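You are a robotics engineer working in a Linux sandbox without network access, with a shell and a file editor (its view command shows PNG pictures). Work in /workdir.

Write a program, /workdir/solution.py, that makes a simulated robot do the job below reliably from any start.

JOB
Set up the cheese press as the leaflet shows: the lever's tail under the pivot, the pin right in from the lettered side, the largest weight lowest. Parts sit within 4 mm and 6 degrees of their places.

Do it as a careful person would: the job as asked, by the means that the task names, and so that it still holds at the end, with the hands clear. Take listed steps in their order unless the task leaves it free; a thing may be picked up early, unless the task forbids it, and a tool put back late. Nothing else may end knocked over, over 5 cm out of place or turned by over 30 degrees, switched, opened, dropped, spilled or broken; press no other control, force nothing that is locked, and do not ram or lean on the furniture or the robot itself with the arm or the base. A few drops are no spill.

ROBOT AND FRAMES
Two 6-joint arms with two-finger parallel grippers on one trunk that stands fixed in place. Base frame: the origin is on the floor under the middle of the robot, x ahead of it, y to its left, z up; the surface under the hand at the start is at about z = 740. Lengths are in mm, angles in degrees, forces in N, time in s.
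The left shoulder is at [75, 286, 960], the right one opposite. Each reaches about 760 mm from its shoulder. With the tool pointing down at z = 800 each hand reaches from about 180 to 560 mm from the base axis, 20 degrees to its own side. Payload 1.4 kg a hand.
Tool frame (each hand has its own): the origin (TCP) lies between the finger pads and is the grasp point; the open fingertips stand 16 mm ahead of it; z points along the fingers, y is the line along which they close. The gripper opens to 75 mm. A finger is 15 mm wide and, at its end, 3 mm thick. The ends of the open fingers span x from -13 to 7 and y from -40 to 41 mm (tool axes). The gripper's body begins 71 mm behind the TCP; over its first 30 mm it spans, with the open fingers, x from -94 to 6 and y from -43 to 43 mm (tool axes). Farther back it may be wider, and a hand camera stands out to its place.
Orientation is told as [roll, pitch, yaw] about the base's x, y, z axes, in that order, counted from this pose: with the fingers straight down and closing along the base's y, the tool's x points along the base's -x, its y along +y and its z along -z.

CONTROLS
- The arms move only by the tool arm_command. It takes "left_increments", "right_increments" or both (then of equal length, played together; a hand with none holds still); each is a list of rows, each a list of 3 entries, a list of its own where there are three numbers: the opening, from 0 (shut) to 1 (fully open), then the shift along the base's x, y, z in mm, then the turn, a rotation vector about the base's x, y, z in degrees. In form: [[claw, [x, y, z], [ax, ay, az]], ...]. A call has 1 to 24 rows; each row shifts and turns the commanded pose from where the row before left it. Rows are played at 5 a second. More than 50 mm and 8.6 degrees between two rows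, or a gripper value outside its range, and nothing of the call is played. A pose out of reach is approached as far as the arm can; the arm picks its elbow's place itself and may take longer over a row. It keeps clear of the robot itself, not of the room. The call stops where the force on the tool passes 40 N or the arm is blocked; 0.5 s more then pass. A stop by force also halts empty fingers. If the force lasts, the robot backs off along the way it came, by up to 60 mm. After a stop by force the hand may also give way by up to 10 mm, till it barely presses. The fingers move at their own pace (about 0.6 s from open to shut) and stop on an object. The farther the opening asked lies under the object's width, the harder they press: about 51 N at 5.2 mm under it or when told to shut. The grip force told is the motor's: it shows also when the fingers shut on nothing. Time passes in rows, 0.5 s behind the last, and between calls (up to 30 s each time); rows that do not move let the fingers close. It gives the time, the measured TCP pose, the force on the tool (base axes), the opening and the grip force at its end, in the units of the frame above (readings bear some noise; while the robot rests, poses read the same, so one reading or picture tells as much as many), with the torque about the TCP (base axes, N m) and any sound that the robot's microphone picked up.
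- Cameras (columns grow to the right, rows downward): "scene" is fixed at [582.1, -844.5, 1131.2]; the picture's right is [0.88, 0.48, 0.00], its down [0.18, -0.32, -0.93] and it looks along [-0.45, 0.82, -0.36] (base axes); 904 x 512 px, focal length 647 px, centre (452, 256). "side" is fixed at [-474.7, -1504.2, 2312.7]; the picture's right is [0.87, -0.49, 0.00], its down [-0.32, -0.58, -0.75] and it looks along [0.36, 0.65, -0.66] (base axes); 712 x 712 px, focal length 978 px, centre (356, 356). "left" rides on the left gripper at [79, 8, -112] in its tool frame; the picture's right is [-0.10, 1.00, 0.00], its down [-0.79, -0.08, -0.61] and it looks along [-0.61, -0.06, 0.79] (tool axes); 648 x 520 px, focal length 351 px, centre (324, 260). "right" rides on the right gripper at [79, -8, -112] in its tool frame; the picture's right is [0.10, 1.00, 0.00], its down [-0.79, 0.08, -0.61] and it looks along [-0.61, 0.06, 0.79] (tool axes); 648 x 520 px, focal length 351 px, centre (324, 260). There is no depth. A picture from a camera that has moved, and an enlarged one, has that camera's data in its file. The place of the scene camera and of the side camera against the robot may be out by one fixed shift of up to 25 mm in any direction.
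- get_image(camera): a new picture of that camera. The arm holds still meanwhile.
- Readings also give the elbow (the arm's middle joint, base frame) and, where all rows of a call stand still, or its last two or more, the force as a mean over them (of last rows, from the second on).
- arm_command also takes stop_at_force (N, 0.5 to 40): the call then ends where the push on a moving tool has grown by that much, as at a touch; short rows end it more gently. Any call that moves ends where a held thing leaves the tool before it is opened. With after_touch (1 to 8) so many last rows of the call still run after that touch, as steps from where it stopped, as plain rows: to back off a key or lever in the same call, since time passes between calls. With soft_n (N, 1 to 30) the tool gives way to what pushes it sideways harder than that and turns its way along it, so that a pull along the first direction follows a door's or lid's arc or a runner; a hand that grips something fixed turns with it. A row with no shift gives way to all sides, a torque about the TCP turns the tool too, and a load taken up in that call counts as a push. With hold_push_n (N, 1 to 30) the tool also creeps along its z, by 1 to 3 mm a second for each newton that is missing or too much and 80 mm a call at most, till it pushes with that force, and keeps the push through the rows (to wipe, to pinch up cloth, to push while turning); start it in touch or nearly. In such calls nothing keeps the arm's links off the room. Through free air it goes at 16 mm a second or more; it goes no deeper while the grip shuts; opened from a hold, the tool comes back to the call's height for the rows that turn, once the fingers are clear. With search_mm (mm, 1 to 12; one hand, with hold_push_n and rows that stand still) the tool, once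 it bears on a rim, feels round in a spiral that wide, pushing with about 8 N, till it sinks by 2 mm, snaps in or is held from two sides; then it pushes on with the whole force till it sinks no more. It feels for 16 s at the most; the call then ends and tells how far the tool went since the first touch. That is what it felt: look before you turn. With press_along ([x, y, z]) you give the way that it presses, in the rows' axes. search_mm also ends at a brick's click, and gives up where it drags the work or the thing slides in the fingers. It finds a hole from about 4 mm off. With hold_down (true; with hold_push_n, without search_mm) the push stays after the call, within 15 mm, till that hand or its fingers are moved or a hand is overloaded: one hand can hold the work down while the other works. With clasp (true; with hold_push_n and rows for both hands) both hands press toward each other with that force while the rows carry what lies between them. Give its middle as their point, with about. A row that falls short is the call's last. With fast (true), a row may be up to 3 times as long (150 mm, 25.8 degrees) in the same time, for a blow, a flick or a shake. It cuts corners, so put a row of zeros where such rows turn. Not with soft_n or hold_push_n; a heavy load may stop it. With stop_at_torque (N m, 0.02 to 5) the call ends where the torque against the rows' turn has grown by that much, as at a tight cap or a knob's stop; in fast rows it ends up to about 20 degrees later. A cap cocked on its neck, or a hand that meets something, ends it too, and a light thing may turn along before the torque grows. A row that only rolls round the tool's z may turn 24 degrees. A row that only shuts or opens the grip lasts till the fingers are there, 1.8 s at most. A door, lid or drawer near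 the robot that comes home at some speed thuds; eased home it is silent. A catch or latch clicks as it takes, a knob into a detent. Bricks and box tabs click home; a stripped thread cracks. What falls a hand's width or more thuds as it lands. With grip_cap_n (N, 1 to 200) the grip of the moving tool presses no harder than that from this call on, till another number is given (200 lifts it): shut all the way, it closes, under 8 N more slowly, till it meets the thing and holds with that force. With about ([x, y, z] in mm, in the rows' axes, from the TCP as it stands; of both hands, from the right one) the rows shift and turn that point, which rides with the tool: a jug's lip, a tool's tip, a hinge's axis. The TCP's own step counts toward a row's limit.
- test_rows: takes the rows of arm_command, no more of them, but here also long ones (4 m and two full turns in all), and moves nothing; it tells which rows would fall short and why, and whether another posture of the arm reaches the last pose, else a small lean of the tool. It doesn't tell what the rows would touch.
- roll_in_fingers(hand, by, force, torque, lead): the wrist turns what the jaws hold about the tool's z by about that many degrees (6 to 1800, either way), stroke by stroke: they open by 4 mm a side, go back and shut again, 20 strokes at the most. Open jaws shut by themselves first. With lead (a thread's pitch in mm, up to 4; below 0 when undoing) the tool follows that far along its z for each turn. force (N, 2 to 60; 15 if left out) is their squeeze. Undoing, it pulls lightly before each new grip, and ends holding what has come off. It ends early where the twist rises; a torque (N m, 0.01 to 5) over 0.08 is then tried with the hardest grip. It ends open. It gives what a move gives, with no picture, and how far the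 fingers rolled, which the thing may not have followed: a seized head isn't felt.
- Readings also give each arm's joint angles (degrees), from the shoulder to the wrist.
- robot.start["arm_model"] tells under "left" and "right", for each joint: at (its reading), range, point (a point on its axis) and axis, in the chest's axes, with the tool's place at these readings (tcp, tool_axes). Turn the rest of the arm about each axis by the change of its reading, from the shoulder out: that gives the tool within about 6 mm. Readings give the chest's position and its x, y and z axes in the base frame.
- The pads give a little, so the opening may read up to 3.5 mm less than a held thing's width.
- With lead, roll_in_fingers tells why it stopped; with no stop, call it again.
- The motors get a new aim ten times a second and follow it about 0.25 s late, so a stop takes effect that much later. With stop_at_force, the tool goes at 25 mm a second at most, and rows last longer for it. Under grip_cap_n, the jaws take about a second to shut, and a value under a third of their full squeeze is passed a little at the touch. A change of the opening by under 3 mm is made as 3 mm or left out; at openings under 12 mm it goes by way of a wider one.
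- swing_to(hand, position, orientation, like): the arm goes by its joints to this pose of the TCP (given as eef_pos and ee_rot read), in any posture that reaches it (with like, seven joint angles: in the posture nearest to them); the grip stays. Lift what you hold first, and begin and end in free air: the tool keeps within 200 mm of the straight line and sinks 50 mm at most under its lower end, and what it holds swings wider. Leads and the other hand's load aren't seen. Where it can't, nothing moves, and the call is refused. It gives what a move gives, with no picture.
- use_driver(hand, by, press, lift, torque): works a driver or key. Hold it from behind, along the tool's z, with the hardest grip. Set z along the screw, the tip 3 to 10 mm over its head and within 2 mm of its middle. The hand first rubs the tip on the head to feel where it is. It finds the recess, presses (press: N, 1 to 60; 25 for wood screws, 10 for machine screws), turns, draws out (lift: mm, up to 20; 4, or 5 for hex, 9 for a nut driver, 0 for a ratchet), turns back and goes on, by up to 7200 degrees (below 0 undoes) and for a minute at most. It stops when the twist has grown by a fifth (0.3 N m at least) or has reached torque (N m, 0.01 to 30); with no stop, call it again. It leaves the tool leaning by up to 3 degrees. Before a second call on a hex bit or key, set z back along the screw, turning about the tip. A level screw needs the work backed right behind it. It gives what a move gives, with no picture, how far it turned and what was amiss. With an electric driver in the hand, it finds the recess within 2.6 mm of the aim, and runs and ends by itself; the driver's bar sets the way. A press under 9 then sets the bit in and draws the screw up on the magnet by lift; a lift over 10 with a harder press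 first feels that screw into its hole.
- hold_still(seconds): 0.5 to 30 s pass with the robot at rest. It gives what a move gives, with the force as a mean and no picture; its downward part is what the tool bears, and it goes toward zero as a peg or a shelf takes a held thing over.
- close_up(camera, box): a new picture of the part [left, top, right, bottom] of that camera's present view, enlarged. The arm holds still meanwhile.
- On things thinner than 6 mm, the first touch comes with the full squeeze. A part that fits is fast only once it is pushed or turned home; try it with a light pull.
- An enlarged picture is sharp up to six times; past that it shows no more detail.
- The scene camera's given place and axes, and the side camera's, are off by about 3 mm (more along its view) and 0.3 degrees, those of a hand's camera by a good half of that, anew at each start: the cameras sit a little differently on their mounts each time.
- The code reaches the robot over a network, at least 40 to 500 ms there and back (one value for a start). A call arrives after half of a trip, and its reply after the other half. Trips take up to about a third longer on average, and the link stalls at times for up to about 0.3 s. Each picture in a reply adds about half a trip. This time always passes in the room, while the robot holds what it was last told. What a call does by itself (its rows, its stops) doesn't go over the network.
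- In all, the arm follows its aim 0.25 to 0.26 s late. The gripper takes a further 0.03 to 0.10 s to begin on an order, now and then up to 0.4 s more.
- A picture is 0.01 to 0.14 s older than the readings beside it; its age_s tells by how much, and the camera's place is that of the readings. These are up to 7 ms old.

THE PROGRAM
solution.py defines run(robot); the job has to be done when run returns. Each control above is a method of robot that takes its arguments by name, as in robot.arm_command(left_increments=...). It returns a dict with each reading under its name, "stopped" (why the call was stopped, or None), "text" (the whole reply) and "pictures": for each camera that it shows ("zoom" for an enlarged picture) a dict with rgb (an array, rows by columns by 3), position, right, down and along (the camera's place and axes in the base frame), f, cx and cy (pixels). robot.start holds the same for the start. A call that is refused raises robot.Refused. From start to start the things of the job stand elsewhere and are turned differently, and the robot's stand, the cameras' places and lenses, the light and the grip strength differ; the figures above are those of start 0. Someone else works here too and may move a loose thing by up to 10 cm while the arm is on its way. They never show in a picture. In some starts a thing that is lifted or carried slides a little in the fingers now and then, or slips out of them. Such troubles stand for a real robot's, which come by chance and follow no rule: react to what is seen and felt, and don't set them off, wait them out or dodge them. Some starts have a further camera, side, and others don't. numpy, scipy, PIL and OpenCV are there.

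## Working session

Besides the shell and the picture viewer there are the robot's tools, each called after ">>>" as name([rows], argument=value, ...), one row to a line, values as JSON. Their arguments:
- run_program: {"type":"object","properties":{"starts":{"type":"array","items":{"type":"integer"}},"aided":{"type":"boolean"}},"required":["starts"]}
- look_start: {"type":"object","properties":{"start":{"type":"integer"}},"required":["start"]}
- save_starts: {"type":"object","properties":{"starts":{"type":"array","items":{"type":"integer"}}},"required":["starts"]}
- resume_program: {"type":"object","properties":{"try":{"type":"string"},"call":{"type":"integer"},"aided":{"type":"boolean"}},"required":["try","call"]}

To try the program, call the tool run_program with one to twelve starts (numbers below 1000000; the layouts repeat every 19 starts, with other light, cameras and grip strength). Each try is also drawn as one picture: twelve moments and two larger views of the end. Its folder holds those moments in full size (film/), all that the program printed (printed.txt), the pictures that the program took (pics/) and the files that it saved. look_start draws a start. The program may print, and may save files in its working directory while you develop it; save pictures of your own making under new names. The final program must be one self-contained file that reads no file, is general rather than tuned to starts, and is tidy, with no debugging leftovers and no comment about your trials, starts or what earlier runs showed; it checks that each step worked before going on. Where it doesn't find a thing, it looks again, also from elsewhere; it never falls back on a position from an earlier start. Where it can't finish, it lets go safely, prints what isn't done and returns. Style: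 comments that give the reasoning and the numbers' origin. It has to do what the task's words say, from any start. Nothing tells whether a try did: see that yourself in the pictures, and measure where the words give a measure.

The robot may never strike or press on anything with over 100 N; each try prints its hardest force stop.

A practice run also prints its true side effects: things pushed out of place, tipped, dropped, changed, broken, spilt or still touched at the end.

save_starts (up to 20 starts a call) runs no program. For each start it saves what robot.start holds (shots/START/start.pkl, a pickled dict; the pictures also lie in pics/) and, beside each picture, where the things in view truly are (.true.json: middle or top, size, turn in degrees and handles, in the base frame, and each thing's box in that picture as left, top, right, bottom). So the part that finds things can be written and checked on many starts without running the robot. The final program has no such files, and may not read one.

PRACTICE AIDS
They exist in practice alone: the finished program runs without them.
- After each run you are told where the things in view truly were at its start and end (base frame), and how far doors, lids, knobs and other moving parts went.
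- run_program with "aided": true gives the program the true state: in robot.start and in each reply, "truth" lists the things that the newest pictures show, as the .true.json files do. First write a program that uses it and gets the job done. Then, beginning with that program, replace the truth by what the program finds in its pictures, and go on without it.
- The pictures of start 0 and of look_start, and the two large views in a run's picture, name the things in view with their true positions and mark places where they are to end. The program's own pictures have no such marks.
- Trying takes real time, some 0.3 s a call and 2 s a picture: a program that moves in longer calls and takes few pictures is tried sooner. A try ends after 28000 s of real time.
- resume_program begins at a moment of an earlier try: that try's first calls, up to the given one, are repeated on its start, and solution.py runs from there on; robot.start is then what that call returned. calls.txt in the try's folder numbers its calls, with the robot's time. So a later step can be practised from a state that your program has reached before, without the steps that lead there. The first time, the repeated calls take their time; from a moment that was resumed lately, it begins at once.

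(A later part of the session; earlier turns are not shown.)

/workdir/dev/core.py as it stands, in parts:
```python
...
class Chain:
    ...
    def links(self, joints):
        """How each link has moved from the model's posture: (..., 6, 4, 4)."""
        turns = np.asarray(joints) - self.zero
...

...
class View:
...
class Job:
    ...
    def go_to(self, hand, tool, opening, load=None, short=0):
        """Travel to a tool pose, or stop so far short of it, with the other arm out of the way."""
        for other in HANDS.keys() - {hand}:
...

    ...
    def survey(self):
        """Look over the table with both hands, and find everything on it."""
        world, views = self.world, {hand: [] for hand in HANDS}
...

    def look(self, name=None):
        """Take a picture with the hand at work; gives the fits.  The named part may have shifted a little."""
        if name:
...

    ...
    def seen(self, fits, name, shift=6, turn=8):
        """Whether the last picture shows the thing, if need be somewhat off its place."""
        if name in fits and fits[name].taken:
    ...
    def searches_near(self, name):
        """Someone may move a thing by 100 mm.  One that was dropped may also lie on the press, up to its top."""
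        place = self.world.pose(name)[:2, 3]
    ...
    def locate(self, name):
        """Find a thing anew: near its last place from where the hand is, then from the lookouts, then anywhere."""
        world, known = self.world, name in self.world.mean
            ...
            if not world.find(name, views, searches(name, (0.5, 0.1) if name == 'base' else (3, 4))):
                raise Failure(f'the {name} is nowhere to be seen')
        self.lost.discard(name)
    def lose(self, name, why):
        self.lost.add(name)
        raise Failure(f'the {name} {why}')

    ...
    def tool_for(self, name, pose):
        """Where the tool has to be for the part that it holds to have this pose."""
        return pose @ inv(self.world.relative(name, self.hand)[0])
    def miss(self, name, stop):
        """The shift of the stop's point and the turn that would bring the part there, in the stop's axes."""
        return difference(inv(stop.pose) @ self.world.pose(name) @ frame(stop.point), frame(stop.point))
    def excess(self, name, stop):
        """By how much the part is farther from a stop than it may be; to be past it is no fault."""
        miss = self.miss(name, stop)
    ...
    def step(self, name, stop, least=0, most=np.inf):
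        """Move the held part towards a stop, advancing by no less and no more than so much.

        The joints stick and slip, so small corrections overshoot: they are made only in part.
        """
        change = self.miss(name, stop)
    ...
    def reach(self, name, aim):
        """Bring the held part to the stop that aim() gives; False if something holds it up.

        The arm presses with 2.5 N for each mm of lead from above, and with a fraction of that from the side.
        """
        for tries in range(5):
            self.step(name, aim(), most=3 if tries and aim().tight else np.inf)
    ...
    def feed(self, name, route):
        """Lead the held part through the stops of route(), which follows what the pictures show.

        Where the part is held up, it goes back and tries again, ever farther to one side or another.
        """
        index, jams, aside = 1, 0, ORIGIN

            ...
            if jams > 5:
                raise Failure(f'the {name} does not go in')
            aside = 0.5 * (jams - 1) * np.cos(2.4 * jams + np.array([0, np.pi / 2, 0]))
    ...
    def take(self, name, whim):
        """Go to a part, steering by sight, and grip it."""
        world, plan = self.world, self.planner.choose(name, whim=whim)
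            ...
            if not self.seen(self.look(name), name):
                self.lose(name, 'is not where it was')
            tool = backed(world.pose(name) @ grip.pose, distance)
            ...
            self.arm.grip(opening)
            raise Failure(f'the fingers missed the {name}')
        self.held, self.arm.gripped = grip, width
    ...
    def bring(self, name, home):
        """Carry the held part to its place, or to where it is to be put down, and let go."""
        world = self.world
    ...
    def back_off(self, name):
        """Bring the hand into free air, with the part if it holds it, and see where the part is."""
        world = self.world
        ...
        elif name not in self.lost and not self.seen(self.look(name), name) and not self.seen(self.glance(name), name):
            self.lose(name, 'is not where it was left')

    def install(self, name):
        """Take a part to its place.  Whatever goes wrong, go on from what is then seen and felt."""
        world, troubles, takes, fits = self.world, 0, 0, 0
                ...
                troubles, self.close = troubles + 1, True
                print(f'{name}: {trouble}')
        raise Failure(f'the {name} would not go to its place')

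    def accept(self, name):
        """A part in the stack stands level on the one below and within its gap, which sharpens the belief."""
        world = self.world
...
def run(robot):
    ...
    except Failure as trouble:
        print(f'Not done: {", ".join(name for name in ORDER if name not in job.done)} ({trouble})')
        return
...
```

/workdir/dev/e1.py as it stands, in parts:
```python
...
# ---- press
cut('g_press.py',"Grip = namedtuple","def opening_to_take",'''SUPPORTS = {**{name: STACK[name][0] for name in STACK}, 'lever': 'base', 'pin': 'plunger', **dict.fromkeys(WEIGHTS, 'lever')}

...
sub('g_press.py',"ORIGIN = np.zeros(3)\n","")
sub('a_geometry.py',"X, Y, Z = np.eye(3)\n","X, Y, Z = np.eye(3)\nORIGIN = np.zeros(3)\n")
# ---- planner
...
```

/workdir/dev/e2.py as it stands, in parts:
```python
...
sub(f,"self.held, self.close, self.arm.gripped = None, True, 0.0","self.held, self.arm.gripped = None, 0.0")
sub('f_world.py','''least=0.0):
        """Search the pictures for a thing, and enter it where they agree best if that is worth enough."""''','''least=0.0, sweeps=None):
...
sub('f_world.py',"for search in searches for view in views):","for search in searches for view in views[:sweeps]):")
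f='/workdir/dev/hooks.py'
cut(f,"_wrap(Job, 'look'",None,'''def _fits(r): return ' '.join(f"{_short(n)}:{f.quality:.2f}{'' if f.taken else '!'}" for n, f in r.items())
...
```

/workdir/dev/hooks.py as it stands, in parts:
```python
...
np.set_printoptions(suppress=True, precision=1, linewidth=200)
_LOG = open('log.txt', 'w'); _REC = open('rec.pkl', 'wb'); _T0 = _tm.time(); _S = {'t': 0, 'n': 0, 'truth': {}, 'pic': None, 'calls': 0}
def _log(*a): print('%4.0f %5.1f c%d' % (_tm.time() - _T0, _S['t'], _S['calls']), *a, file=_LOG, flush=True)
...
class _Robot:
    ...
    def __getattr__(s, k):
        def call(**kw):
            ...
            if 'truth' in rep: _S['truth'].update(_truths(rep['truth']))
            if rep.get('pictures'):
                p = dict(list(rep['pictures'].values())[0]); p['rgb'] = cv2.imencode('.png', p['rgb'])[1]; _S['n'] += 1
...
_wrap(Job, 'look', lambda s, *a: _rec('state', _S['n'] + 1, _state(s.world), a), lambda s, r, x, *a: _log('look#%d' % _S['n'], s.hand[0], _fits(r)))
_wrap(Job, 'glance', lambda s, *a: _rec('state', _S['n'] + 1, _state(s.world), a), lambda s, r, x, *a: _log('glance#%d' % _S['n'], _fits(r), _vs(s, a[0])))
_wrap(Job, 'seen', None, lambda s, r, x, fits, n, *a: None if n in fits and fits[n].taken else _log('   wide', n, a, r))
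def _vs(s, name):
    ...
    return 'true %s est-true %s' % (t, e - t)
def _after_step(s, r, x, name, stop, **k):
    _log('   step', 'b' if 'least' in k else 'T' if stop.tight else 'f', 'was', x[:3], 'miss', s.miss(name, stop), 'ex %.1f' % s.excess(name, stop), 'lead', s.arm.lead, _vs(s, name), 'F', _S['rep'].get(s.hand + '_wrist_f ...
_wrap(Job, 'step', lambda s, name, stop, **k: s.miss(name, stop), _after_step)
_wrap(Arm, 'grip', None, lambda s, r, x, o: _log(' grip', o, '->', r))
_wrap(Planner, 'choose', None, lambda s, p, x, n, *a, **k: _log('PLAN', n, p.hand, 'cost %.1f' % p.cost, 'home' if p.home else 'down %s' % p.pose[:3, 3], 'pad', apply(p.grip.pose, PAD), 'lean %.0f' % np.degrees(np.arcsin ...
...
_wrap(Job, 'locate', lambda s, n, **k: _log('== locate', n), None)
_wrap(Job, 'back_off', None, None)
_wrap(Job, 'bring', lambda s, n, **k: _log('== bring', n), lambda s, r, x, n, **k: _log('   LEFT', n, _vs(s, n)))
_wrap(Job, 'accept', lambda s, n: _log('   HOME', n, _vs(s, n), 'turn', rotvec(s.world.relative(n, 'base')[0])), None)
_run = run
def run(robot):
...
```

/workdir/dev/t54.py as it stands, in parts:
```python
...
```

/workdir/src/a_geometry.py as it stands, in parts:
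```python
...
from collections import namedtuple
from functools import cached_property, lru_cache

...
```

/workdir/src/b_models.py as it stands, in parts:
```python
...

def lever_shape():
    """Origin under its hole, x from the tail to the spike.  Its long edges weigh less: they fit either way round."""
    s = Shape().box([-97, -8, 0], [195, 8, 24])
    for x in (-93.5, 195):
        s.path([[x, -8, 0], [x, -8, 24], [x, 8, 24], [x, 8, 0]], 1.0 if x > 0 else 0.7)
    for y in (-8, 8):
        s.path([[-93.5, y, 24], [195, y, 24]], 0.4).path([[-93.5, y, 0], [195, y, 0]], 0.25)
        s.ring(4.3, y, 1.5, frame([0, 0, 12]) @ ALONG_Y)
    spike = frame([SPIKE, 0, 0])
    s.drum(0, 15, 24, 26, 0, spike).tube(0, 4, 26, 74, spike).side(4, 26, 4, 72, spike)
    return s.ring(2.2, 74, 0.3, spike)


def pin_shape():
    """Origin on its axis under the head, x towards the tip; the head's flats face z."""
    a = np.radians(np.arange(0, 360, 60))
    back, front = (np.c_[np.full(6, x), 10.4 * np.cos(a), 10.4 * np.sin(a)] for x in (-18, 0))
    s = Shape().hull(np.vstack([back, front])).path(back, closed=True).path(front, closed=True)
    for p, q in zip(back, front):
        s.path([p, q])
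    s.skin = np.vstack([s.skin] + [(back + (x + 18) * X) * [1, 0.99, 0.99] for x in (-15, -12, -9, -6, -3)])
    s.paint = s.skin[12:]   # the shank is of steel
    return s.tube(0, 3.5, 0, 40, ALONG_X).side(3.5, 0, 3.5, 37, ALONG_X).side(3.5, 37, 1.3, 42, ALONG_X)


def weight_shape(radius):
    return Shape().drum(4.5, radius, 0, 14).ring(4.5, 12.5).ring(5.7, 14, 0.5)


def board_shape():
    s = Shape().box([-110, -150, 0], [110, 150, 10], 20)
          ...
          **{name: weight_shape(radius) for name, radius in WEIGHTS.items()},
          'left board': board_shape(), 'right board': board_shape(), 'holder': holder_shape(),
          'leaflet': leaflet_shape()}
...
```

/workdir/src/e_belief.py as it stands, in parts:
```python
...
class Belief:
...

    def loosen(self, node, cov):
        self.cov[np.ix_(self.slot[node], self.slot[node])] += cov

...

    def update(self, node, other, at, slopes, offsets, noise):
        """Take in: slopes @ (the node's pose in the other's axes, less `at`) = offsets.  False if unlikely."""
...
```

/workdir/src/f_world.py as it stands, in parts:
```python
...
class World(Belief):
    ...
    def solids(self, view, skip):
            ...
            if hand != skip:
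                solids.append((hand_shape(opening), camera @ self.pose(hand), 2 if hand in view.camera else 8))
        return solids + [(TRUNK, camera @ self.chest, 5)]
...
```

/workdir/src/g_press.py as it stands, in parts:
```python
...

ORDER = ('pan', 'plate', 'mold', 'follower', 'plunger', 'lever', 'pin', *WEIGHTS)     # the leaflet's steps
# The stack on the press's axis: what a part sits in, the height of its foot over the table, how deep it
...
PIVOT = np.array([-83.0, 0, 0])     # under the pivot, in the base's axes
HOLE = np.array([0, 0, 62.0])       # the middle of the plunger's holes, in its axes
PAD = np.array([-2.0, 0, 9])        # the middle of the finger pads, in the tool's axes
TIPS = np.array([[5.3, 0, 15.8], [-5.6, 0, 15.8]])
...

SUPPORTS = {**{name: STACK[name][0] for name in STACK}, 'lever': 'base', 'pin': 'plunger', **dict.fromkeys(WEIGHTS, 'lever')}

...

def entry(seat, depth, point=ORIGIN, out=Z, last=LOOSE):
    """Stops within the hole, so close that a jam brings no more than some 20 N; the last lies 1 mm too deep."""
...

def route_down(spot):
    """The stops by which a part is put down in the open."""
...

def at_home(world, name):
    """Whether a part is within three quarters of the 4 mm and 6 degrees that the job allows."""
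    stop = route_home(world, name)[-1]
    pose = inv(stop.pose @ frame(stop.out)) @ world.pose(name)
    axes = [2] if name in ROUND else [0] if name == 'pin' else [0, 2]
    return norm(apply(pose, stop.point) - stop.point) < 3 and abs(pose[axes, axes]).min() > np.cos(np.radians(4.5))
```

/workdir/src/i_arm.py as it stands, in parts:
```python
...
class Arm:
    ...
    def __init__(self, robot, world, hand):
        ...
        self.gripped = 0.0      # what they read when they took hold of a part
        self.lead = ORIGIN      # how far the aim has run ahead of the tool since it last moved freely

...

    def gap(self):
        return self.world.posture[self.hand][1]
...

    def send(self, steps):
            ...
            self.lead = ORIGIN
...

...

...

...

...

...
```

View /workdir/m.png

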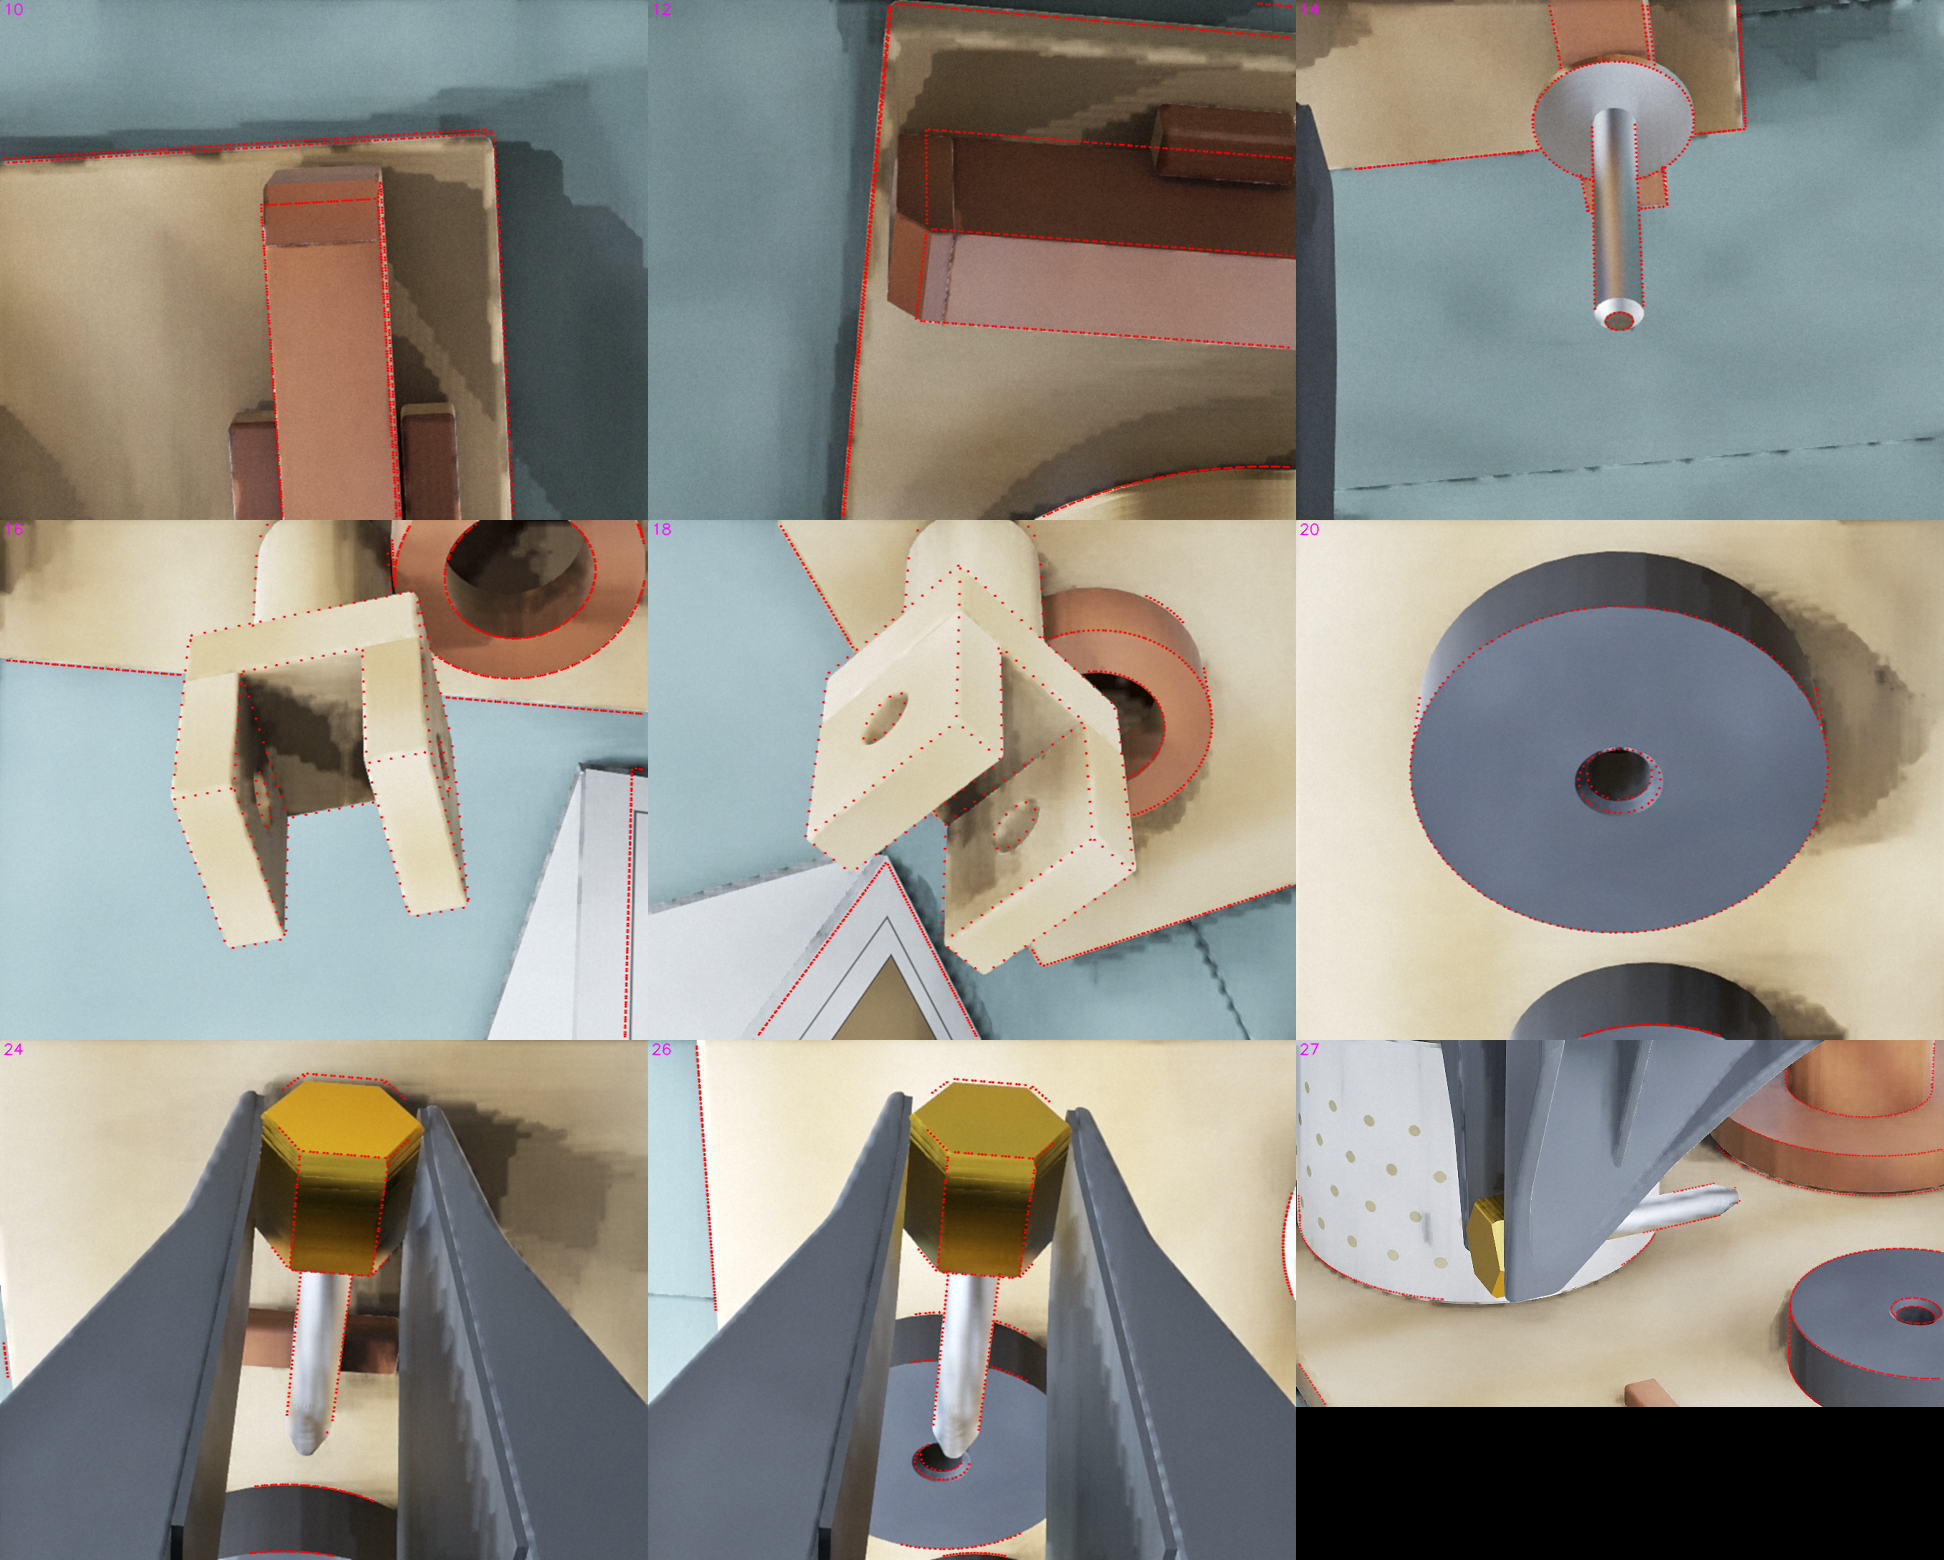

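```bash
cd /workdir; rm -rf src_bak6; cp -r src src_bak6; cd dev; python3 - <<'EOF'
from ed import *
# ---- models
cut('b_models.py','def lever_shape():','def weight_shape',
'''def lever_shape():
    """Origin under its hole, x from the tail to the spike.  Its long edges weigh less: they fit either way round."""
    profile = [(195, 0), (195, 24), (-93.3, 24), (-97, 20), (-97, 0)]
    s = Shape().box([-93.3, -8, 0], [195, 8, 24]).hull([[x, y, z] for x, z in profile[2:] + [(-92, 0)] for y in (-8, 8)])
    for x, z in profile[:4]:
        s.path([[x, -8, z], [x, 8, z]], 1.0 if x > 0 else 0.6)
    for y in (-8, 8):
        for (x0, z0), (x1, z1), weight in zip(profile, profile[1:] + profile[:1], (1.0, 0.4, 0.6, 0.8, 0.25)):
            s.path([[x0, y, z0], [x1, y, z1]], weight)
        s.ring(4.3, y, 1.5, frame([0, 0, 12]) @ ALONG_Y)
    spike = frame([SPIKE, 0, 0])
    s.drum(0, 15, 24, 26, 0, spike).tube(0, 4, 26, 72, spike).side(4, 26, 4, 72, spike)
    return s.ring(2.2, 74, 0.6, spike)


def pin_shape():
    """Origin on its axis under the head, x towards the tip.  The head's flats face z, and its ends are bevelled."""
    a = np.radians(np.arange(0, 360, 60))
    rings = [np.c_[np.full(6, x), r * np.cos(a), r * np.sin(a)]
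             for x, r in ((-18, 9.6), (0, 9.6), (-17.2, 10.4), (-0.8, 10.4))]
    s = Shape().hull(np.vstack(rings)).path(rings[0], closed=True).path(rings[1], closed=True)
    for p, q in zip(*rings[2:]):
        s.path([p, q])
    s.skin = np.vstack([s.skin] + [rings[2] * [0, 0.99, 0.99] + x * X for x in (-15, -12, -9, -6, -3)])
    s.paint = s.skin[24:]   # the shank is of steel
    s.tube(0, 3.4, 0, 37, ALONG_X).tube(0, 1.4, 37, 42, ALONG_X).ring(1.4, 42, 1.5, ALONG_X)
    return s.side(3.4, 0, 3.4, 37, ALONG_X).side(3.4, 37, 1.4, 42, ALONG_X)


''')
# ---- belief
sub('e_belief.py','''    def loosen(self, node, cov):
        self.cov''','''    def loosen(self, node, cov, about=None):
        """Add doubt to a node's pose; its turn is about the node's origin, or about this point of its parent."""
        if about is not None:
            lever = twist_map(about - self.mean[node][:3, 3], np.eye(3))
            lever[3:, 3:] = np.eye(3)
            cov = lever @ cov @ lever.T
        self.cov''')
sub('e_belief.py','''    def update(self, node, other,''','''    def relabel(self, node, likeness):
        """Turn a node's axes by one of its symmetries; what rests on it stays where it is."""
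        children = [child for child in self.parent if self.parent[child] == node]
        for child in children:
            self.attach(child, None)
        self.mean[node] = self.mean[node] @ likeness
        for child in children:
            self.attach(child, node)

    def update(self, node, other,''')
sub('f_world.py',"2 if hand in view.camera else 8))","1 if hand in view.camera else 4))")
# ---- press
sub('g_press.py',"'lever': 'base', 'pin': 'plunger', **dict.fromkeys(WEIGHTS, 'lever')}","'lever': 'plunger', 'pin': 'plunger', **dict.fromkeys(WEIGHTS, 'lever')}")
cut('g_press.py','def entry(','def route_down','''def entry(seat, depth, point=ORIGIN, out=Z):
    """Stops within the hole, so close that a jam brings no more than some 20 N; the last lies 1 mm too deep."""
    return [Stop(seat @ frame(distance * out), point, out, np.where(out, 2.4, LOOSE), True)
            for distance in spaced(depth - 6, -1, 9)]


def drawn(place, target, most):
    """The place moved towards a target, by so much at the most."""
    return place + unit(target - place) * min(norm(target - place), most)


def route_stack(world, name):
    """A part goes in on the axis of the one below.  Then it is drawn to the press's, or the gaps would add up."""
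    below, height, depth, gap = STACK[name]
    place = world.relative(below, 'base')[0][:3, 3] * [1, 1, 0]
    mouth, inside, seat = (world.pose('base') @ frame(drawn(place, AXIS, most) + Z * height)
                           for most in (0.2 * gap, 2.5, np.inf))
    last = Stop(seat @ frame(-Z), HOLE * (name == 'plunger'), Z, np.array([1.3, 1.3, 2.4]), True)
    return [*approach(mouth, depth, gap), *entry(inside, depth)[:-1], last]


def route_weight(world, name):
    """Once it is on the spike, a weight draws the lever towards the middle of the press."""
    height = 26 + 14 * list(WEIGHTS).index(name)
    seat = world.pose('lever') @ frame([SPIKE, 0, height])
    aside = np.clip(apply(inv(world.pose('base')), seat[:3, 3])[1], -1.5, 1.5)
    return approach(seat, 74 - height, 2.0) + entry(seat @ frame(Z - aside * Y), 73 - height)


def fork_of(world):
    """The middle of the plunger's holes as a pose in the base's axes, with x pointing away from the post."""
    plunger = world.relative('plunger', 'base')[0]
    return plunger @ frame(HOLE, 180 * (plunger[0, 0] < 0) * Z)


def route_lever(world, name):
    """The lever drops into the fork with its tail short of the post, and slides under the pivot tail down.

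    Raised by 7 mm and dipping by 7 degrees, it clears both the pivot and the fork's floor by over 4 mm, so it
    does not drag the plunger along.  Then it levels out in the middle of the press with the holes in line.
    """
    fork = fork_of(world)
    place = fork[:3, 3].clip([-0.3, -np.inf, 0], [2.6, np.inf, np.inf])    # the slot's back wall stops it at -1

    def lever(hole, yaw, shift, dip):
        return world.pose('base') @ frame(hole, yaw * Z) @ frame(shift, -dip * Y) @ frame(-12 * Z)

    above = lever(fork[:3, 3], yaw_of(fork), [35, 0, 11], 0)
    slot = lever(place, angle_about(Z, X, place - PIVOT), [3, 0, 7], 7)
    centred, tail, middle = [place[0], 0, PIN_HEIGHT], np.array([-97, 0, 12]), np.array([70, 0, 12])
    return [*approach(above, 15, [8, 0.7, 0], -35 * X), *entry(above, 15, -35 * X),
            *approach(slot, 24, [0, 1, 4], tail, X)[2:], *entry(slot, 24, tail, X),
            Stop(lever(centred, 0, 4 * Z, 3.5), middle, Z, np.array([0.8, 1.3, 2.4]), False),
            Stop(lever(centred, 0, -Z, 0), middle, Z, np.array([1.1, 1.3, 2.4]), True)]


def route_pin(world, name):
    """The pin is aimed at the plunger's hole.

    Inside, the light plunger follows the pin wherever that strays, so the aim then lies half way to where
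    the lever's hole is when all stands level.  The last push brings the head hard against the fork.
    """
    fork, tip = fork_of(world), 42 * X
    place = np.array([np.clip(world.relative('lever', 'base')[0][0, 3], -0.5, 2), fork[1, 3], PIN_HEIGHT])
    level = frame(place, angle_about(Z, X, place - PIVOT) * Z)
    mouth, seat = (world.pose('base') @ between(fork, level, share) @ frame(-17 * Y, 90 * Z) for share in (0.2, 0.5))
    last = Stop(seat @ frame(2.5 * X), tip, -X, np.array([3.6, LOOSE, LOOSE]), True)
    return [*approach(mouth, 42, 1.5, tip, -X), *entry(seat, 42, tip, -X)[:-2], last]


def route_home(world, name, turn=UPRIGHT):
    """The stops by which a part goes to its place as the press stands now, turned by one of its liberties."""
    route = {'lever': route_lever, 'pin': route_pin}.get(name, route_stack if name in STACK else route_weight)
    return [stop._replace(pose=stop.pose @ turn) for stop in route(world, name)]


def turn_now(world, name):
    """The liberty that is nearest to the way in which a part is turned at present."""
    turns = liberties(name)[0]
    return turns[norm(rotvec(inv(route_home(world, name)[-1].pose @ turns) @ world.pose(name))).argmin()]


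''')
cut('g_press.py','def at_home',None,'''def at_home(world, name):
    """Whether a part is well within the 4 mm and 6 degrees that the job allows.

    The pin's taper finds the lever's hole from 3 mm off, so lever and plunger must be nearer along the lever.
    Across it, the spike strays 1.7 times as far as the middle of the lever.
    """
    stop = route_home(world, name)[-1]
    pose = inv(stop.pose @ frame((stop.slack @ abs(stop.out) - 1.3) * stop.out)) @ world.pose(name)
    allowed = {'plunger': (1.9, 3, 3), 'lever': (1.7, 1.8, 3), 'pin': (2.3, 3.3, 3.3)}.get(name, (3.3, 3.3, 3))
    axes = [2] if name in ROUND else [0] if name == 'pin' else [0, 2]
    near = norm((apply(pose, stop.point) - stop.point) / allowed) < 1
    return near and abs(pose[axes, axes]).min() > np.cos(np.radians(5))
''')
sub('g_press.py',"HOLE = np.array([0, 0, 62.0])       # the middle of the plunger's holes, in its axes\n","""AXIS = np.array([0.7, 0, 0])        # the stack is kept a little away from the post, where the lever has no room to spare
HOLE = np.array([0, 0, 62.0])       # the middle of the plunger's holes, in its axes
PIN_HEIGHT = STACK['plunger'][1] + HOLE[2]
""")
# ---- arm
cut('i_arm.py',"        self.lead = ORIGIN      # how far","    def gap(self)","""        self.force = ORIGIN     # on the tool, as last read

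""")
cut('i_arm.py',"    def send(self, steps):","    def follow(",'''    def send(self, steps):
        rows = [[self.opening / 75, step[:3].tolist(), step[3:].tolist()] for step in np.array(steps)]
        reply = self.robot.arm_command(**{self.hand + '_increments': rows})
        short = any('out of reach' in key for key in reply)
        if short:
            self.recall(reply)
        self.world.assume(self.world.posture_of(reply))
        self.force = np.array(reply[self.hand + '_wrist_force'])
        if short or reply['stopped']:
            raise Failure(f"the {self.hand} arm stopped short ({reply['stopped'] or 'out of reach'})")
        if not self.holds():
            raise Failure(f'the {self.hand} hand has lost its hold')

    def recall(self, reply):
        """Bring an aim that is out of reach back to the tool; otherwise each later call would end at its first row."""
        place, turn, joints = (list(reply[self.hand + key]) for key in ('_eef_pos', '_ee_rot', '_joint angles'))
        try:
            reply.update(self.robot.swing_to(hand=self.hand, position=place, orientation=turn, like=joints))
        except self.robot.Refused as refusal:
            print(f'The {self.hand} arm stays at its limit: {refusal}')

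''')
sub('i_arm.py',"        self.follow([np.linspace(a, b, 5) for a, b in zip(way, way[1:])], self.QUICK)\n        self.lead = ORIGIN\n","        self.follow([np.linspace(a, b, 5) for a, b in zip(way, way[1:])], self.QUICK)\n")
cut('i_arm.py',"    def glide(","    def grip(",'''    def glide(self, tool):
        """Move the tool gently in a straight line, as far as the joints allow."""
        chain = self.world.chains[self.hand]
        line = np.array([between(self.world.pose(self.hand), tool, share) for share in np.linspace(0, 1, 7)])
        self.follow([self.world.joints_for(self.hand, line)[0].clip(chain.low + 1, chain.high - 1)], self.GENTLE)

''')
EOF
cat > ../src/j_job.py <<'EOF'
# ----------------------------------------------------------------------------------------- the job

class Job:
    # Tool poses (x, y, z, lean, yaw) from which the left hand sees its half of the table; the right hand
    # takes their mirror images.  They pass over the press's post and short of the leaflet.
    LOOKOUTS = [(330, 300, 1020, 15, 0), (400, 440, 1005, 0, -75), (440, 290, 1000, 0, -90), (400, 150, 1000, 0, -100)]
    PARKING = (260, 430, 1000, 0, 0)
    TROUBLES = 10   # so many things may go wrong with one part before the job is given up
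    JAMS = 7        # so often a part is led to the same hole in one go
    # How a held part may slip from one picture to the next: most easily by pivoting between the pads.
    SLIP = spread([0.3, 0.2, 0.3], [0.25, 0.6, 0.25])
    # How far a touch may move a part in the press against the one below: a third of its play.
    PLAY = {**dict.fromkeys(ORDER, spread([0.4, 0.4, 0.05], [0.1, 0.1, 0.4])),
            'plunger': spread([0.3, 0.3, 0.5], [0.7, 0.7, 1.0]), 'lever': spread([0.3, 0.3, 0.15], [0.5, 0.7, 1.0])}

    def __init__(self, robot):
        self.robot, self.world = robot, World(robot.start)
        self.planner = Planner(self.world)
        self.arms = {hand: Arm(robot, self.world, hand) for hand in HANDS}
        self.parked, self.lost, self.done = set(), set(), []
        self.hand = 'left'      # the hand at work
        self.held = None        # its grip, if it holds a part
        self.close = False      # whether it is down among the things
        self.lead = ORIGIN      # how far its aim has run ahead of the part since that last moved freely
        self.view = None        # the last picture
        self.mends = 8          # how often parts may still be put right that were in their places once

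    @property
    def arm(self):
        return self.arms[self.hand]

    # Getting about

    @staticmethod
    def lookout(hand, x, y, z, lean, yaw):
        return frame([x, HANDS[hand] * y, z], rot(HANDS[hand] * yaw * Z) @ rot(-lean * Y) @ DOWN)

    def park(self, hand):
        if hand not in self.parked:
            way = self.planner.way(hand, self.lookout(hand, *self.PARKING), 75)
            self.arms[hand].opening = 75
            self.arms[hand].travel(way)
            self.parked.add(hand)

    def go_to(self, hand, tool, opening, load=None, short=0):
        """Travel to a tool pose, or stop so far short of it, with the other arm out of the way."""
        for other in HANDS.keys() - {hand}:
            self.park(other)
        self.hand = hand
        self.parked.discard(hand)
        way = self.planner.way(hand, tool, opening, load)
        while short and len(way) > 1 and norm(self.world.flange(hand, way[-1])[:3, 3] - tool[:3, 3]) < short:
            back = way[-2] - way[-1]
            way = way[:-1] if norm(back) < 2 else np.vstack([way[:-1], way[-1] + unit(back)])
        self.arm.opening = 0 if load else opening
        self.arm.travel(way)

    # Looking

    def picture(self, camera):
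        self.view = View(camera, self.robot.get_image(camera=camera)['pictures'][camera], self.world.posture)
        return self.view

    def survey(self):
        """Look over the table with both hands, and find everything on it."""
        world, views = self.world, {hand: [] for hand in HANDS}
        for hand in reversed(HANDS):
            for lookout in self.LOOKOUTS:
                self.go_to(hand, self.lookout(hand, *lookout), 75)
                views[hand].append(self.picture(hand))
                world.support(self.view, hand, 0)   # the fingers tell how the camera sits
        self.park('left')
        left, right = views['left'] + views['right'], views['right'] + views['left']
        scene, now = self.picture('scene'), world.posture
        # Large plain things come first and put the arms right.  Then the boards tell where the rest can lie.
        stages = [((8, 3), [('mold', right), ('follower', right), ('pan', left), ('plate', left), ('lever', left)]),
                  ((0.5, 0.1), [('base', right[3::-1] + left[:4]), ('right board', right[:4]), ('left board', left[:4])]),
                  ((2, 2), [(name, right) for name in (*WEIGHTS, 'pin', 'plunger', 'holder')]),
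                  ((0.5, 0.1), [('leaflet', [scene] + left[::-1])])]
        halves = {'right board': ((120, -640), (820, 0)), 'left board': ((120, 0), (820, 640))}
        for doubt, wanted in stages:
            for name, pictures in wanted:
                if not world.find(name, pictures, searches(name, doubt, halves.get(name, EVERYWHERE))):
                    self.lost.add(name)
            for view in right + [scene]:
                world.study(view)
        world.assume(now)
        self.planner.fixtures += [(shape, world.pose(name)) for name, shape in RESTS.items() if name in world.mean]

    def look(self, name=None):
        """Take a picture with the hand at work; gives the fits.  The named part may have shifted a little."""
        if name:
            self.world.loosen(name, spread(0.3, 0.3))
        return self.world.study(self.picture(self.hand))

    def zoom(self, camera, point, reach):
        """Take an enlarged picture that reaches so far to either side of a point; gives the fits."""
        whole = self.robot.start['pictures'][camera]
        point = apply(inv(self.world.pose(camera + ' camera')), point)
        size, scale = np.array(whole['rgb'].shape[1::-1]), whole['f'] / max(point[2], 1)
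        half = size * np.clip(reach * scale / size[0], 1 / 12, 1 / 2)
        centre = np.clip(point[:2] * scale + [whole['cx'], whole['cy']], half, size - half)
        reply = self.robot.close_up(camera=camera, box=np.r_[centre - half, centre + half].round().astype(int).tolist())
        self.view = View(camera, reply['pictures']['zoom'], self.world.posture)
        return self.world.study(self.view)

    def glance(self, name):
        """Look at a thing and its surroundings with the scene camera, which sees them from another side."""
        return self.zoom('scene', apply(self.world.pose(name), SHAPES[name].middle), SHAPES[name].radius + 110)

    def seen(self, fits, name, doubt=spread(6, 8), about=None):
        """Whether the last picture shows the thing, if need be somewhat off its place."""
        if name in fits and fits[name].taken:
            return True
        twin = self.world.copy()
        twin.loosen(name, doubt, about)
        if not twin.support(self.view, name, 0.1):
            return False
        vars(self.world).update(vars(twin))
        return True

    def searches_near(self, name):
        """Someone may move a thing by 100 mm.  One that was dropped may also lie on the press, up to its top."""
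        place = self.world.pose(name)[:2, 3]
        if name == 'base':
            return searches(name, (0.5, 0.1), (place - 130, place + 130))
        found, axis = searches(name, (3, 4), (place - 150, place + 150)), self.world.pose('base')[:2, 3]
        if norm(place - axis) < 130:
            top = max([0] + [self.world.pose(part)[2, 3] + SHAPES[part].skin[:, 2].max() - TABLE for part in self.done])
            for level in np.arange(top, 30, -25):
                found += searches(name, (12, 6), (axis - 60, axis + 60), level)
        return found

    def locate(self, name):
        """Find a thing anew: near its last place from where the hand is, then from the lookouts, then anywhere."""
        world, known = self.world, name in self.world.mean
        near = self.searches_near(name) if known else []
        place = world.pose(name)[:3, 3] if known else np.array([400, 0, TABLE])

        def aside(entry):
            camera = self.lookout(entry[0], *entry[1]) @ world.mean[entry[0] + ' camera']
            return -unit(apply(inv(camera), place))[2] + 0.3 * (entry[0] != self.hand)

        views = []
        for hand, lookout in [(self.hand, None)] + sorted(((hand, pose) for hand in HANDS for pose in self.LOOKOUTS), key=aside):
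            if lookout:
                self.go_to(hand, self.lookout(hand, *lookout), 75)
            self.look()
            views.insert(0, self.view)
            if len(views) < 5 and world.find(name, views, near, world.SURE / (1 + len(views)), 1):
                break
        else:
            if not world.find(name, views, searches(name, (0.5, 0.1) if name == 'base' else (3, 4))):
                raise Failure(f'the {name} is nowhere to be seen')
        self.lost.discard(name)

    def lose(self, name, why):
        self.lost.add(name)
        raise Failure(f'the {name} {why}')

    # Leading a held part

    def tool_for(self, name, pose):
        """Where the tool has to be for the part that it holds to have this pose."""
        return pose @ inv(self.world.relative(name, self.hand)[0])

    def miss(self, name, stop):
        """The shift of the stop's point and the turn that would bring the part there, in the stop's axes."""
        return difference(inv(stop.pose) @ self.world.pose(name) @ frame(stop.point), frame(stop.point))

    def excess(self, name, stop):
        """By how much the part is farther from a stop than it may be; to be past it is no fault."""
        miss = self.miss(name, stop)
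        shift = miss[:3] - max(0, miss[:3] @ stop.out) * stop.out
        return max(*(abs(shift) - stop.slack), norm(miss[3:]) - 2.5)

    def station(self, name):
        """The number of the stop on its way home at which a part is; 0 if it is not in the press."""
        route = route_home(self.world, name, turn_now(self.world, name))
        gaps = [norm(self.miss(name, stop)) for stop in route]
        return np.argmin(gaps) if min(gaps) < 15 else 0

    def shake(self, name):
        """Allow for what a touch may have done to the parts in the press other than this one."""
        world = self.world
        for part in self.done:
            if part != name:
                world.loosen(part, self.PLAY[part])
        if 'lever' in self.done and name != 'lever':
            # However the plunger moves, the lever's tail stays in the slot and under the pivot.
            tail = np.array([[0, 1, 0, 0, 0, np.radians(PIVOT[0])], [0, 0, 1, 0, -np.radians(PIVOT[0]), 0]])
            world.update('lever', 'base', frame((PIN_HEIGHT - 12) * Z), tail, np.array([0, 0.6]), np.eye(2) * 0.7 ** 2)

    def watch(self, name, touch=False, point=None):
        """Look at the held part, and at a point of it more closely if it is one of the small parts; gives the fits."""
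        world = self.world
        world.loosen(name, self.SLIP * (4 if touch else 1), PAD)
        if touch:
            self.shake(name)
        fits = self.look()
        if not self.seen(fits, name, 10 ** 2 * self.SLIP, PAD):
            self.seen(fits, name, 25 ** 2 * self.SLIP, PAD)
        if point is not None and ORDER.index(name) >= ORDER.index('plunger'):
            self.zoom(self.hand, apply(world.pose(name), point), 60)
        return fits

    def step(self, name, stop, least=0, most=np.inf):
        """Move the held part towards a stop, advancing by no less and no more than so much.

        The joints stick and slip, so small corrections overshoot: they are made only in part.
        """
        change = self.miss(name, stop)
        ahead = -change[:3] @ stop.out
        across = change[:3] + ahead * stop.out
        change[:3] = across - unit(across) * min(0.3 * norm(across), 0.5) - np.clip(ahead, least, most) * stop.out
        change[3:] -= unit(change[3:]) * min(norm(change[3:]), 0.4)
        now = inv(stop.pose) @ self.world.pose(name) @ frame(stop.point)
        aim = stop.pose @ nudged(now, change)
        self.arm.glide(self.tool_for(name, aim @ frame(-stop.point)))
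        self.watch(name, stop.tight or least < 0, stop.point)
        self.lead = self.lead + aim[:3, 3] - apply(self.world.pose(name), stop.point)

    def relax(self):
        """Take back the aim's lead, with which the arm presses like a spring."""
        lead, self.lead = self.lead, ORIGIN
        if norm(lead) > 3:
            self.arm.send([np.r_[-lead / 3, ORIGIN]] * 3)

    def reach(self, name, aim):
        """Bring the held part to the stop that aim() gives; False if something holds it up.

        Friction in the joints takes up 2.5 mm of lead.  Each mm more presses with 2.5 N from above, and with a
        fraction of that from the side.  The force readings bear up to 7 N of friction, so they are only a last guard.
        """
        for tries in range(5):
            self.step(name, aim(), most=3 if tries and aim().tight else np.inf)
            if norm(self.arm.force * [0.6, 0.6, 1]) > 14:
                return False
            if self.excess(name, aim()) < 0 or aim().tight and norm(self.lead * [0.3, 0.3, 1]) > 5.5:
                break
        return self.excess(name, aim()) < 1.5

    def retreat(self, name, route, index, first):
        """Lead the held part back from before one stop to an earlier one.  If it sticks, it can be left there."""
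        self.relax()
        for back in range(index - 1, first - 1, -1):
            for tries in range(4):
                if self.miss(name, route()[back])[:3] @ route()[back].out < 2.5:
                    break
                self.step(name, route()[back], least=-np.inf)
            else:
                if route()[back].tight:
                    self.let_go(name, SUPPORTS[name])
                    raise Failure(f'the {name} sticks')
        self.lead = ORIGIN

    def feed(self, name, route, index=1):
        """Lead the held part through the stops of route(), which follows what the pictures show.

        Where it is held up, it goes back and tries again, ever farther to one side or another.  Just short
        of its seat it is better let go: then it lines itself up, and can be pushed on with a new grip.
        """
        tight, jams, aside = [stop.tight for stop in route()], 0, ORIGIN

        def aim():
            stop = route()[index]
            return stop._replace(pose=stop.pose @ frame(aside * (stop.out == 0)))

        while index < len(tight):
            if self.reach(name, aim) or index == len(tight) - 1:
                if tight[index]:
                    aside = ORIGIN
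                else:
                    self.lead = ORIGIN
                if tight[index + 1:index + 3] == [False, True]:
                    self.glance(name)
                index += 1
                continue
            jams += 1
            if jams == self.JAMS:
                raise Failure(f'the {name} does not go in')
            aside = 0.35 * (jams - 1) * np.cos(2.4 * jams + np.array([0, np.pi / 2, 0]))
            gate = max(i for i in range(1, index + 1) if not tight[i])
            first = gate if gate == 1 or tight[gate - 1] else gate - 1
            self.retreat(name, route, index, first)
            index = first

    # The steps with one part

    def take(self, name, whim):
        """Go to a part, steering by sight, and grip it."""
        world, plan = self.world, self.planner.choose(name, whim=whim)
        grip, opening = plan.grip, opening_to_take(plan.grip.width)
        world.relabel(name, plan.likeness)
        self.go_to(plan.hand, backed(world.pose(name) @ grip.pose, HOVER), opening)
        for distance in (22, 0, 0, 0):
            if not self.seen(self.look(name), name):
                self.lose(name, 'is not where it was')
            tool = backed(world.pose(name) @ grip.pose, distance)
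            if norm(world.pose(self.hand)[:3, 3] - tool[:3, 3]) < 1.5:
                break
            self.close = True
            self.arm.glide(tool)
        width = self.arm.grip(0)
        if abs(width - grip.width + 1) > 5:
            self.arm.grip(opening)
            raise Failure(f'the fingers missed the {name}')
        self.held, self.arm.gripped, self.lead = grip, width, ORIGIN
        world.attach(name, self.hand)
        world.loosen(name, spread([1, 1.5, 1], [2.5, 2, 2.5]), PAD)

    def bring(self, name, home):
        """Carry the held part to its place, or to where it is to be put down, and let go."""
        world = self.world
        grip = self.held._replace(pose=world.relative(self.hand, name)[0])
        plan = self.planner.choose(name, (self.hand, grip), home)

        def route():
            return route_home(world, name, plan.pose) if plan.home else route_down(plan.pose)

        if plan.home:
            # Before going down to the press, see that nobody has moved it.
            self.go_to(self.hand, self.tool_for(name, route()[0].pose), grip.width, name, 110)
            if not self.seen(self.watch(name), 'base', spread(3, 1)) and not self.seen(self.glance('base'), 'base', spread(3, 1)):
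                self.lose('base', 'has moved')
        self.go_to(self.hand, self.tool_for(name, route()[0].pose), grip.width, name)
        self.close, self.lead = True, ORIGIN
        self.watch(name, point=route()[0].point)
        self.feed(name, route)
        self.let_go(name, SUPPORTS[name] if plan.home else None)

    def push_on(self, name):
        """Ease back a held part that is in the press already, and lead it home from there."""
        self.watch(name, touch=True)
        index, route = self.station(name), partial(route_home, self.world, name, turn_now(self.world, name))
        if index:
            self.retreat(name, route, index, index - 1)
            self.feed(name, route, max(index - 1, 1))
            self.let_go(name, SUPPORTS[name])

    def let_go(self, name, support):
        self.relax()
        width, self.held = self.held.width, None
        self.world.attach(name, support)
        self.world.loosen(name, spread(0.8, 1.5))
        self.arm.grip(opening_to_leave(width))
        if support:
            self.shake(name)

    def back_off(self, name):
        """Bring the hand into free air, with the part if it holds it, and see where the part is."""
        world = self.world
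        if self.held and not self.arm.holds():
            self.held, self.arm.gripped = None, 0.0
            world.attach(name, None)
            self.lost.add(name)
        if not self.close:
            return
        if self.held and self.station(name):
            self.retreat(name, partial(route_home, world, name, turn_now(world, name)), self.station(name) + 1, 1)
        self.close = False
        tools = np.array([backed(world.pose(self.hand), rise) for rise in (HOVER, 30, 15, 0)])
        self.arm.glide(tools[np.isfinite(self.planner.strain(self.hand, tools)[0]).argmax()])
        if self.held:
            self.watch(name)
        elif name not in self.lost:
            near = self.seen(self.look(name), name)
            if not self.seen(self.glance(name), name, spread(0, 0) if near else spread(6, 8)) and not near:
                self.lose(name, 'is not where it was left')

    def install(self, name):
        """Take a part to its place.  Whatever goes wrong, go on from what is then seen and felt."""
        world, troubles, takes, fits = self.world, 0, 0, 0
        while troubles < self.TROUBLES and takes < self.TROUBLES:
            try:
                self.back_off(name)
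                for thing in ('base', name):
                    if thing in self.lost:
                        self.locate(thing)
                if self.held:
                    fits += 1
                    self.bring(name, home=fits < 3)
                elif at_home(world, name):
                    return self.accept(name)
                else:
                    self.mend(ORDER[:ORDER.index(name)])
                    takes, fits = takes + 1, 0
                    self.take(name, whim=max(0, takes - 2))
                    if self.station(name):
                        self.push_on(name)
            except Failure as trouble:
                troubles, self.close, self.lead = troubles + 1, True, ORIGIN
                print(f'{name}: {trouble}')
        raise Failure(f'the {name} would not go to its place')

    def mend(self, parts):
        """Put right what later steps have pushed out of line.  A pinned plunger is moved by way of the lever."""
        for part in ('lever', 'pin') if 'pin' in self.done else ('plunger', 'lever'):
            if part in parts and self.mends and not at_home(self.world, part):
                self.mends -= 1
                self.install(part)

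    def accept(self, name):
        """A part in the stack stands level on the one below and within its gap, which sharpens the belief."""
        world = self.world
        world.attach(name, SUPPORTS[name])
        if name in STACK:
            below, height, _, gap = STACK[name]
            rise = height - (STACK[below][1] if below in STACK else 0)
            seat = frame(rise * Z, yaw_of(world.mean[name]) * Z)
            world.constrain(name, below, seat, [0.6 * gap, 0.6 * gap, 0.3], [0.3, 0.3, 90])
        if name not in self.done:
            self.done.append(name)

    def work(self):
        for name in ORDER:
            if name not in self.done:
                self.install(name)
        self.mend(ORDER)
        for hand in HANDS:
            self.park(hand)


def run(robot):
    job = Job(robot)
    try:
        job.survey()
        job.work()
    except Failure as trouble:
        print(f'Not done: {", ".join(name for name in ORDER if name not in job.done)} ({trouble})')
EOF
cd /workdir/dev; python3 - <<'EOF'
from ed import *
sub('a_geometry.py','from functools import cached_property, lru_cache','from functools import cached_property, lru_cache, partial')
h='/workdir/dev/hooks.py'
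sub(h,"_wrap(Job, 'glance', lambda s, *a: _rec('state', _S['n'] + 1, _state(s.world), a), lambda s, r, x, *a: _log('glance#%d' % _S['n'], _fits(r), _vs(s, a[0])))",
"_wrap(Job, 'zoom', lambda s, *a: _rec('state', _S['n'] + 1, _state(s.world), a), lambda s, r, x, *a: _log('zoom#%d' % _S['n'], a[0][0], _fits(r)))\n_wrap(Job, 'glance', None, lambda s, r, x, n: _log('   glanced', _vs(s, n)))")
sub(h,"_log('   wide', n, a, r))","_log('   wide', n, '%.1f' % np.sqrt(a[0][0, 0] if a else 36), r))")
sub(h,"'lead', s.arm.lead,","'lead', s.lead,")
sub(h,"def _after_step(s, r, x, name, stop, **k):\n","def _after_step(s, r, x, name, stop, **k):\n    _S['steps'] = _S.get('steps', 0) + 1\n    if _S['steps'] > _LIMIT or _tm.time() - _T0 > _SECONDS: raise SystemError('dev limit')\n")
sub(h,"_LOG = open(","_LIMIT, _SECONDS = 330, 3300\n_LOG = open(")
sub(h,"_wrap(Job, 'back_off', None, None)","_wrap(Job, 'back_off', None, None)\n_wrap(Job, 'push_on', lambda s, n: _log('== push', n, s.station(n)), lambda s, r, x, n: _log('   LEFT', n, _vs(s, n)))\n_wrap(Job, 'retreat', lambda s, n, r, *a: _log('   retreat', *a), None)\n_wrap(Job, 'work', None, lambda s, r, x: [_log('FINAL', n, _vs(s, n)) for n in ORDER])")
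EOF
cd ..; python3 build.py dev/hooks.py; cd dev; export OMP_NUM_THREADS=1; python3 t54.py 019_start9 pin,lever 12 24 26 27 && echo ok
```

```text
ok
```

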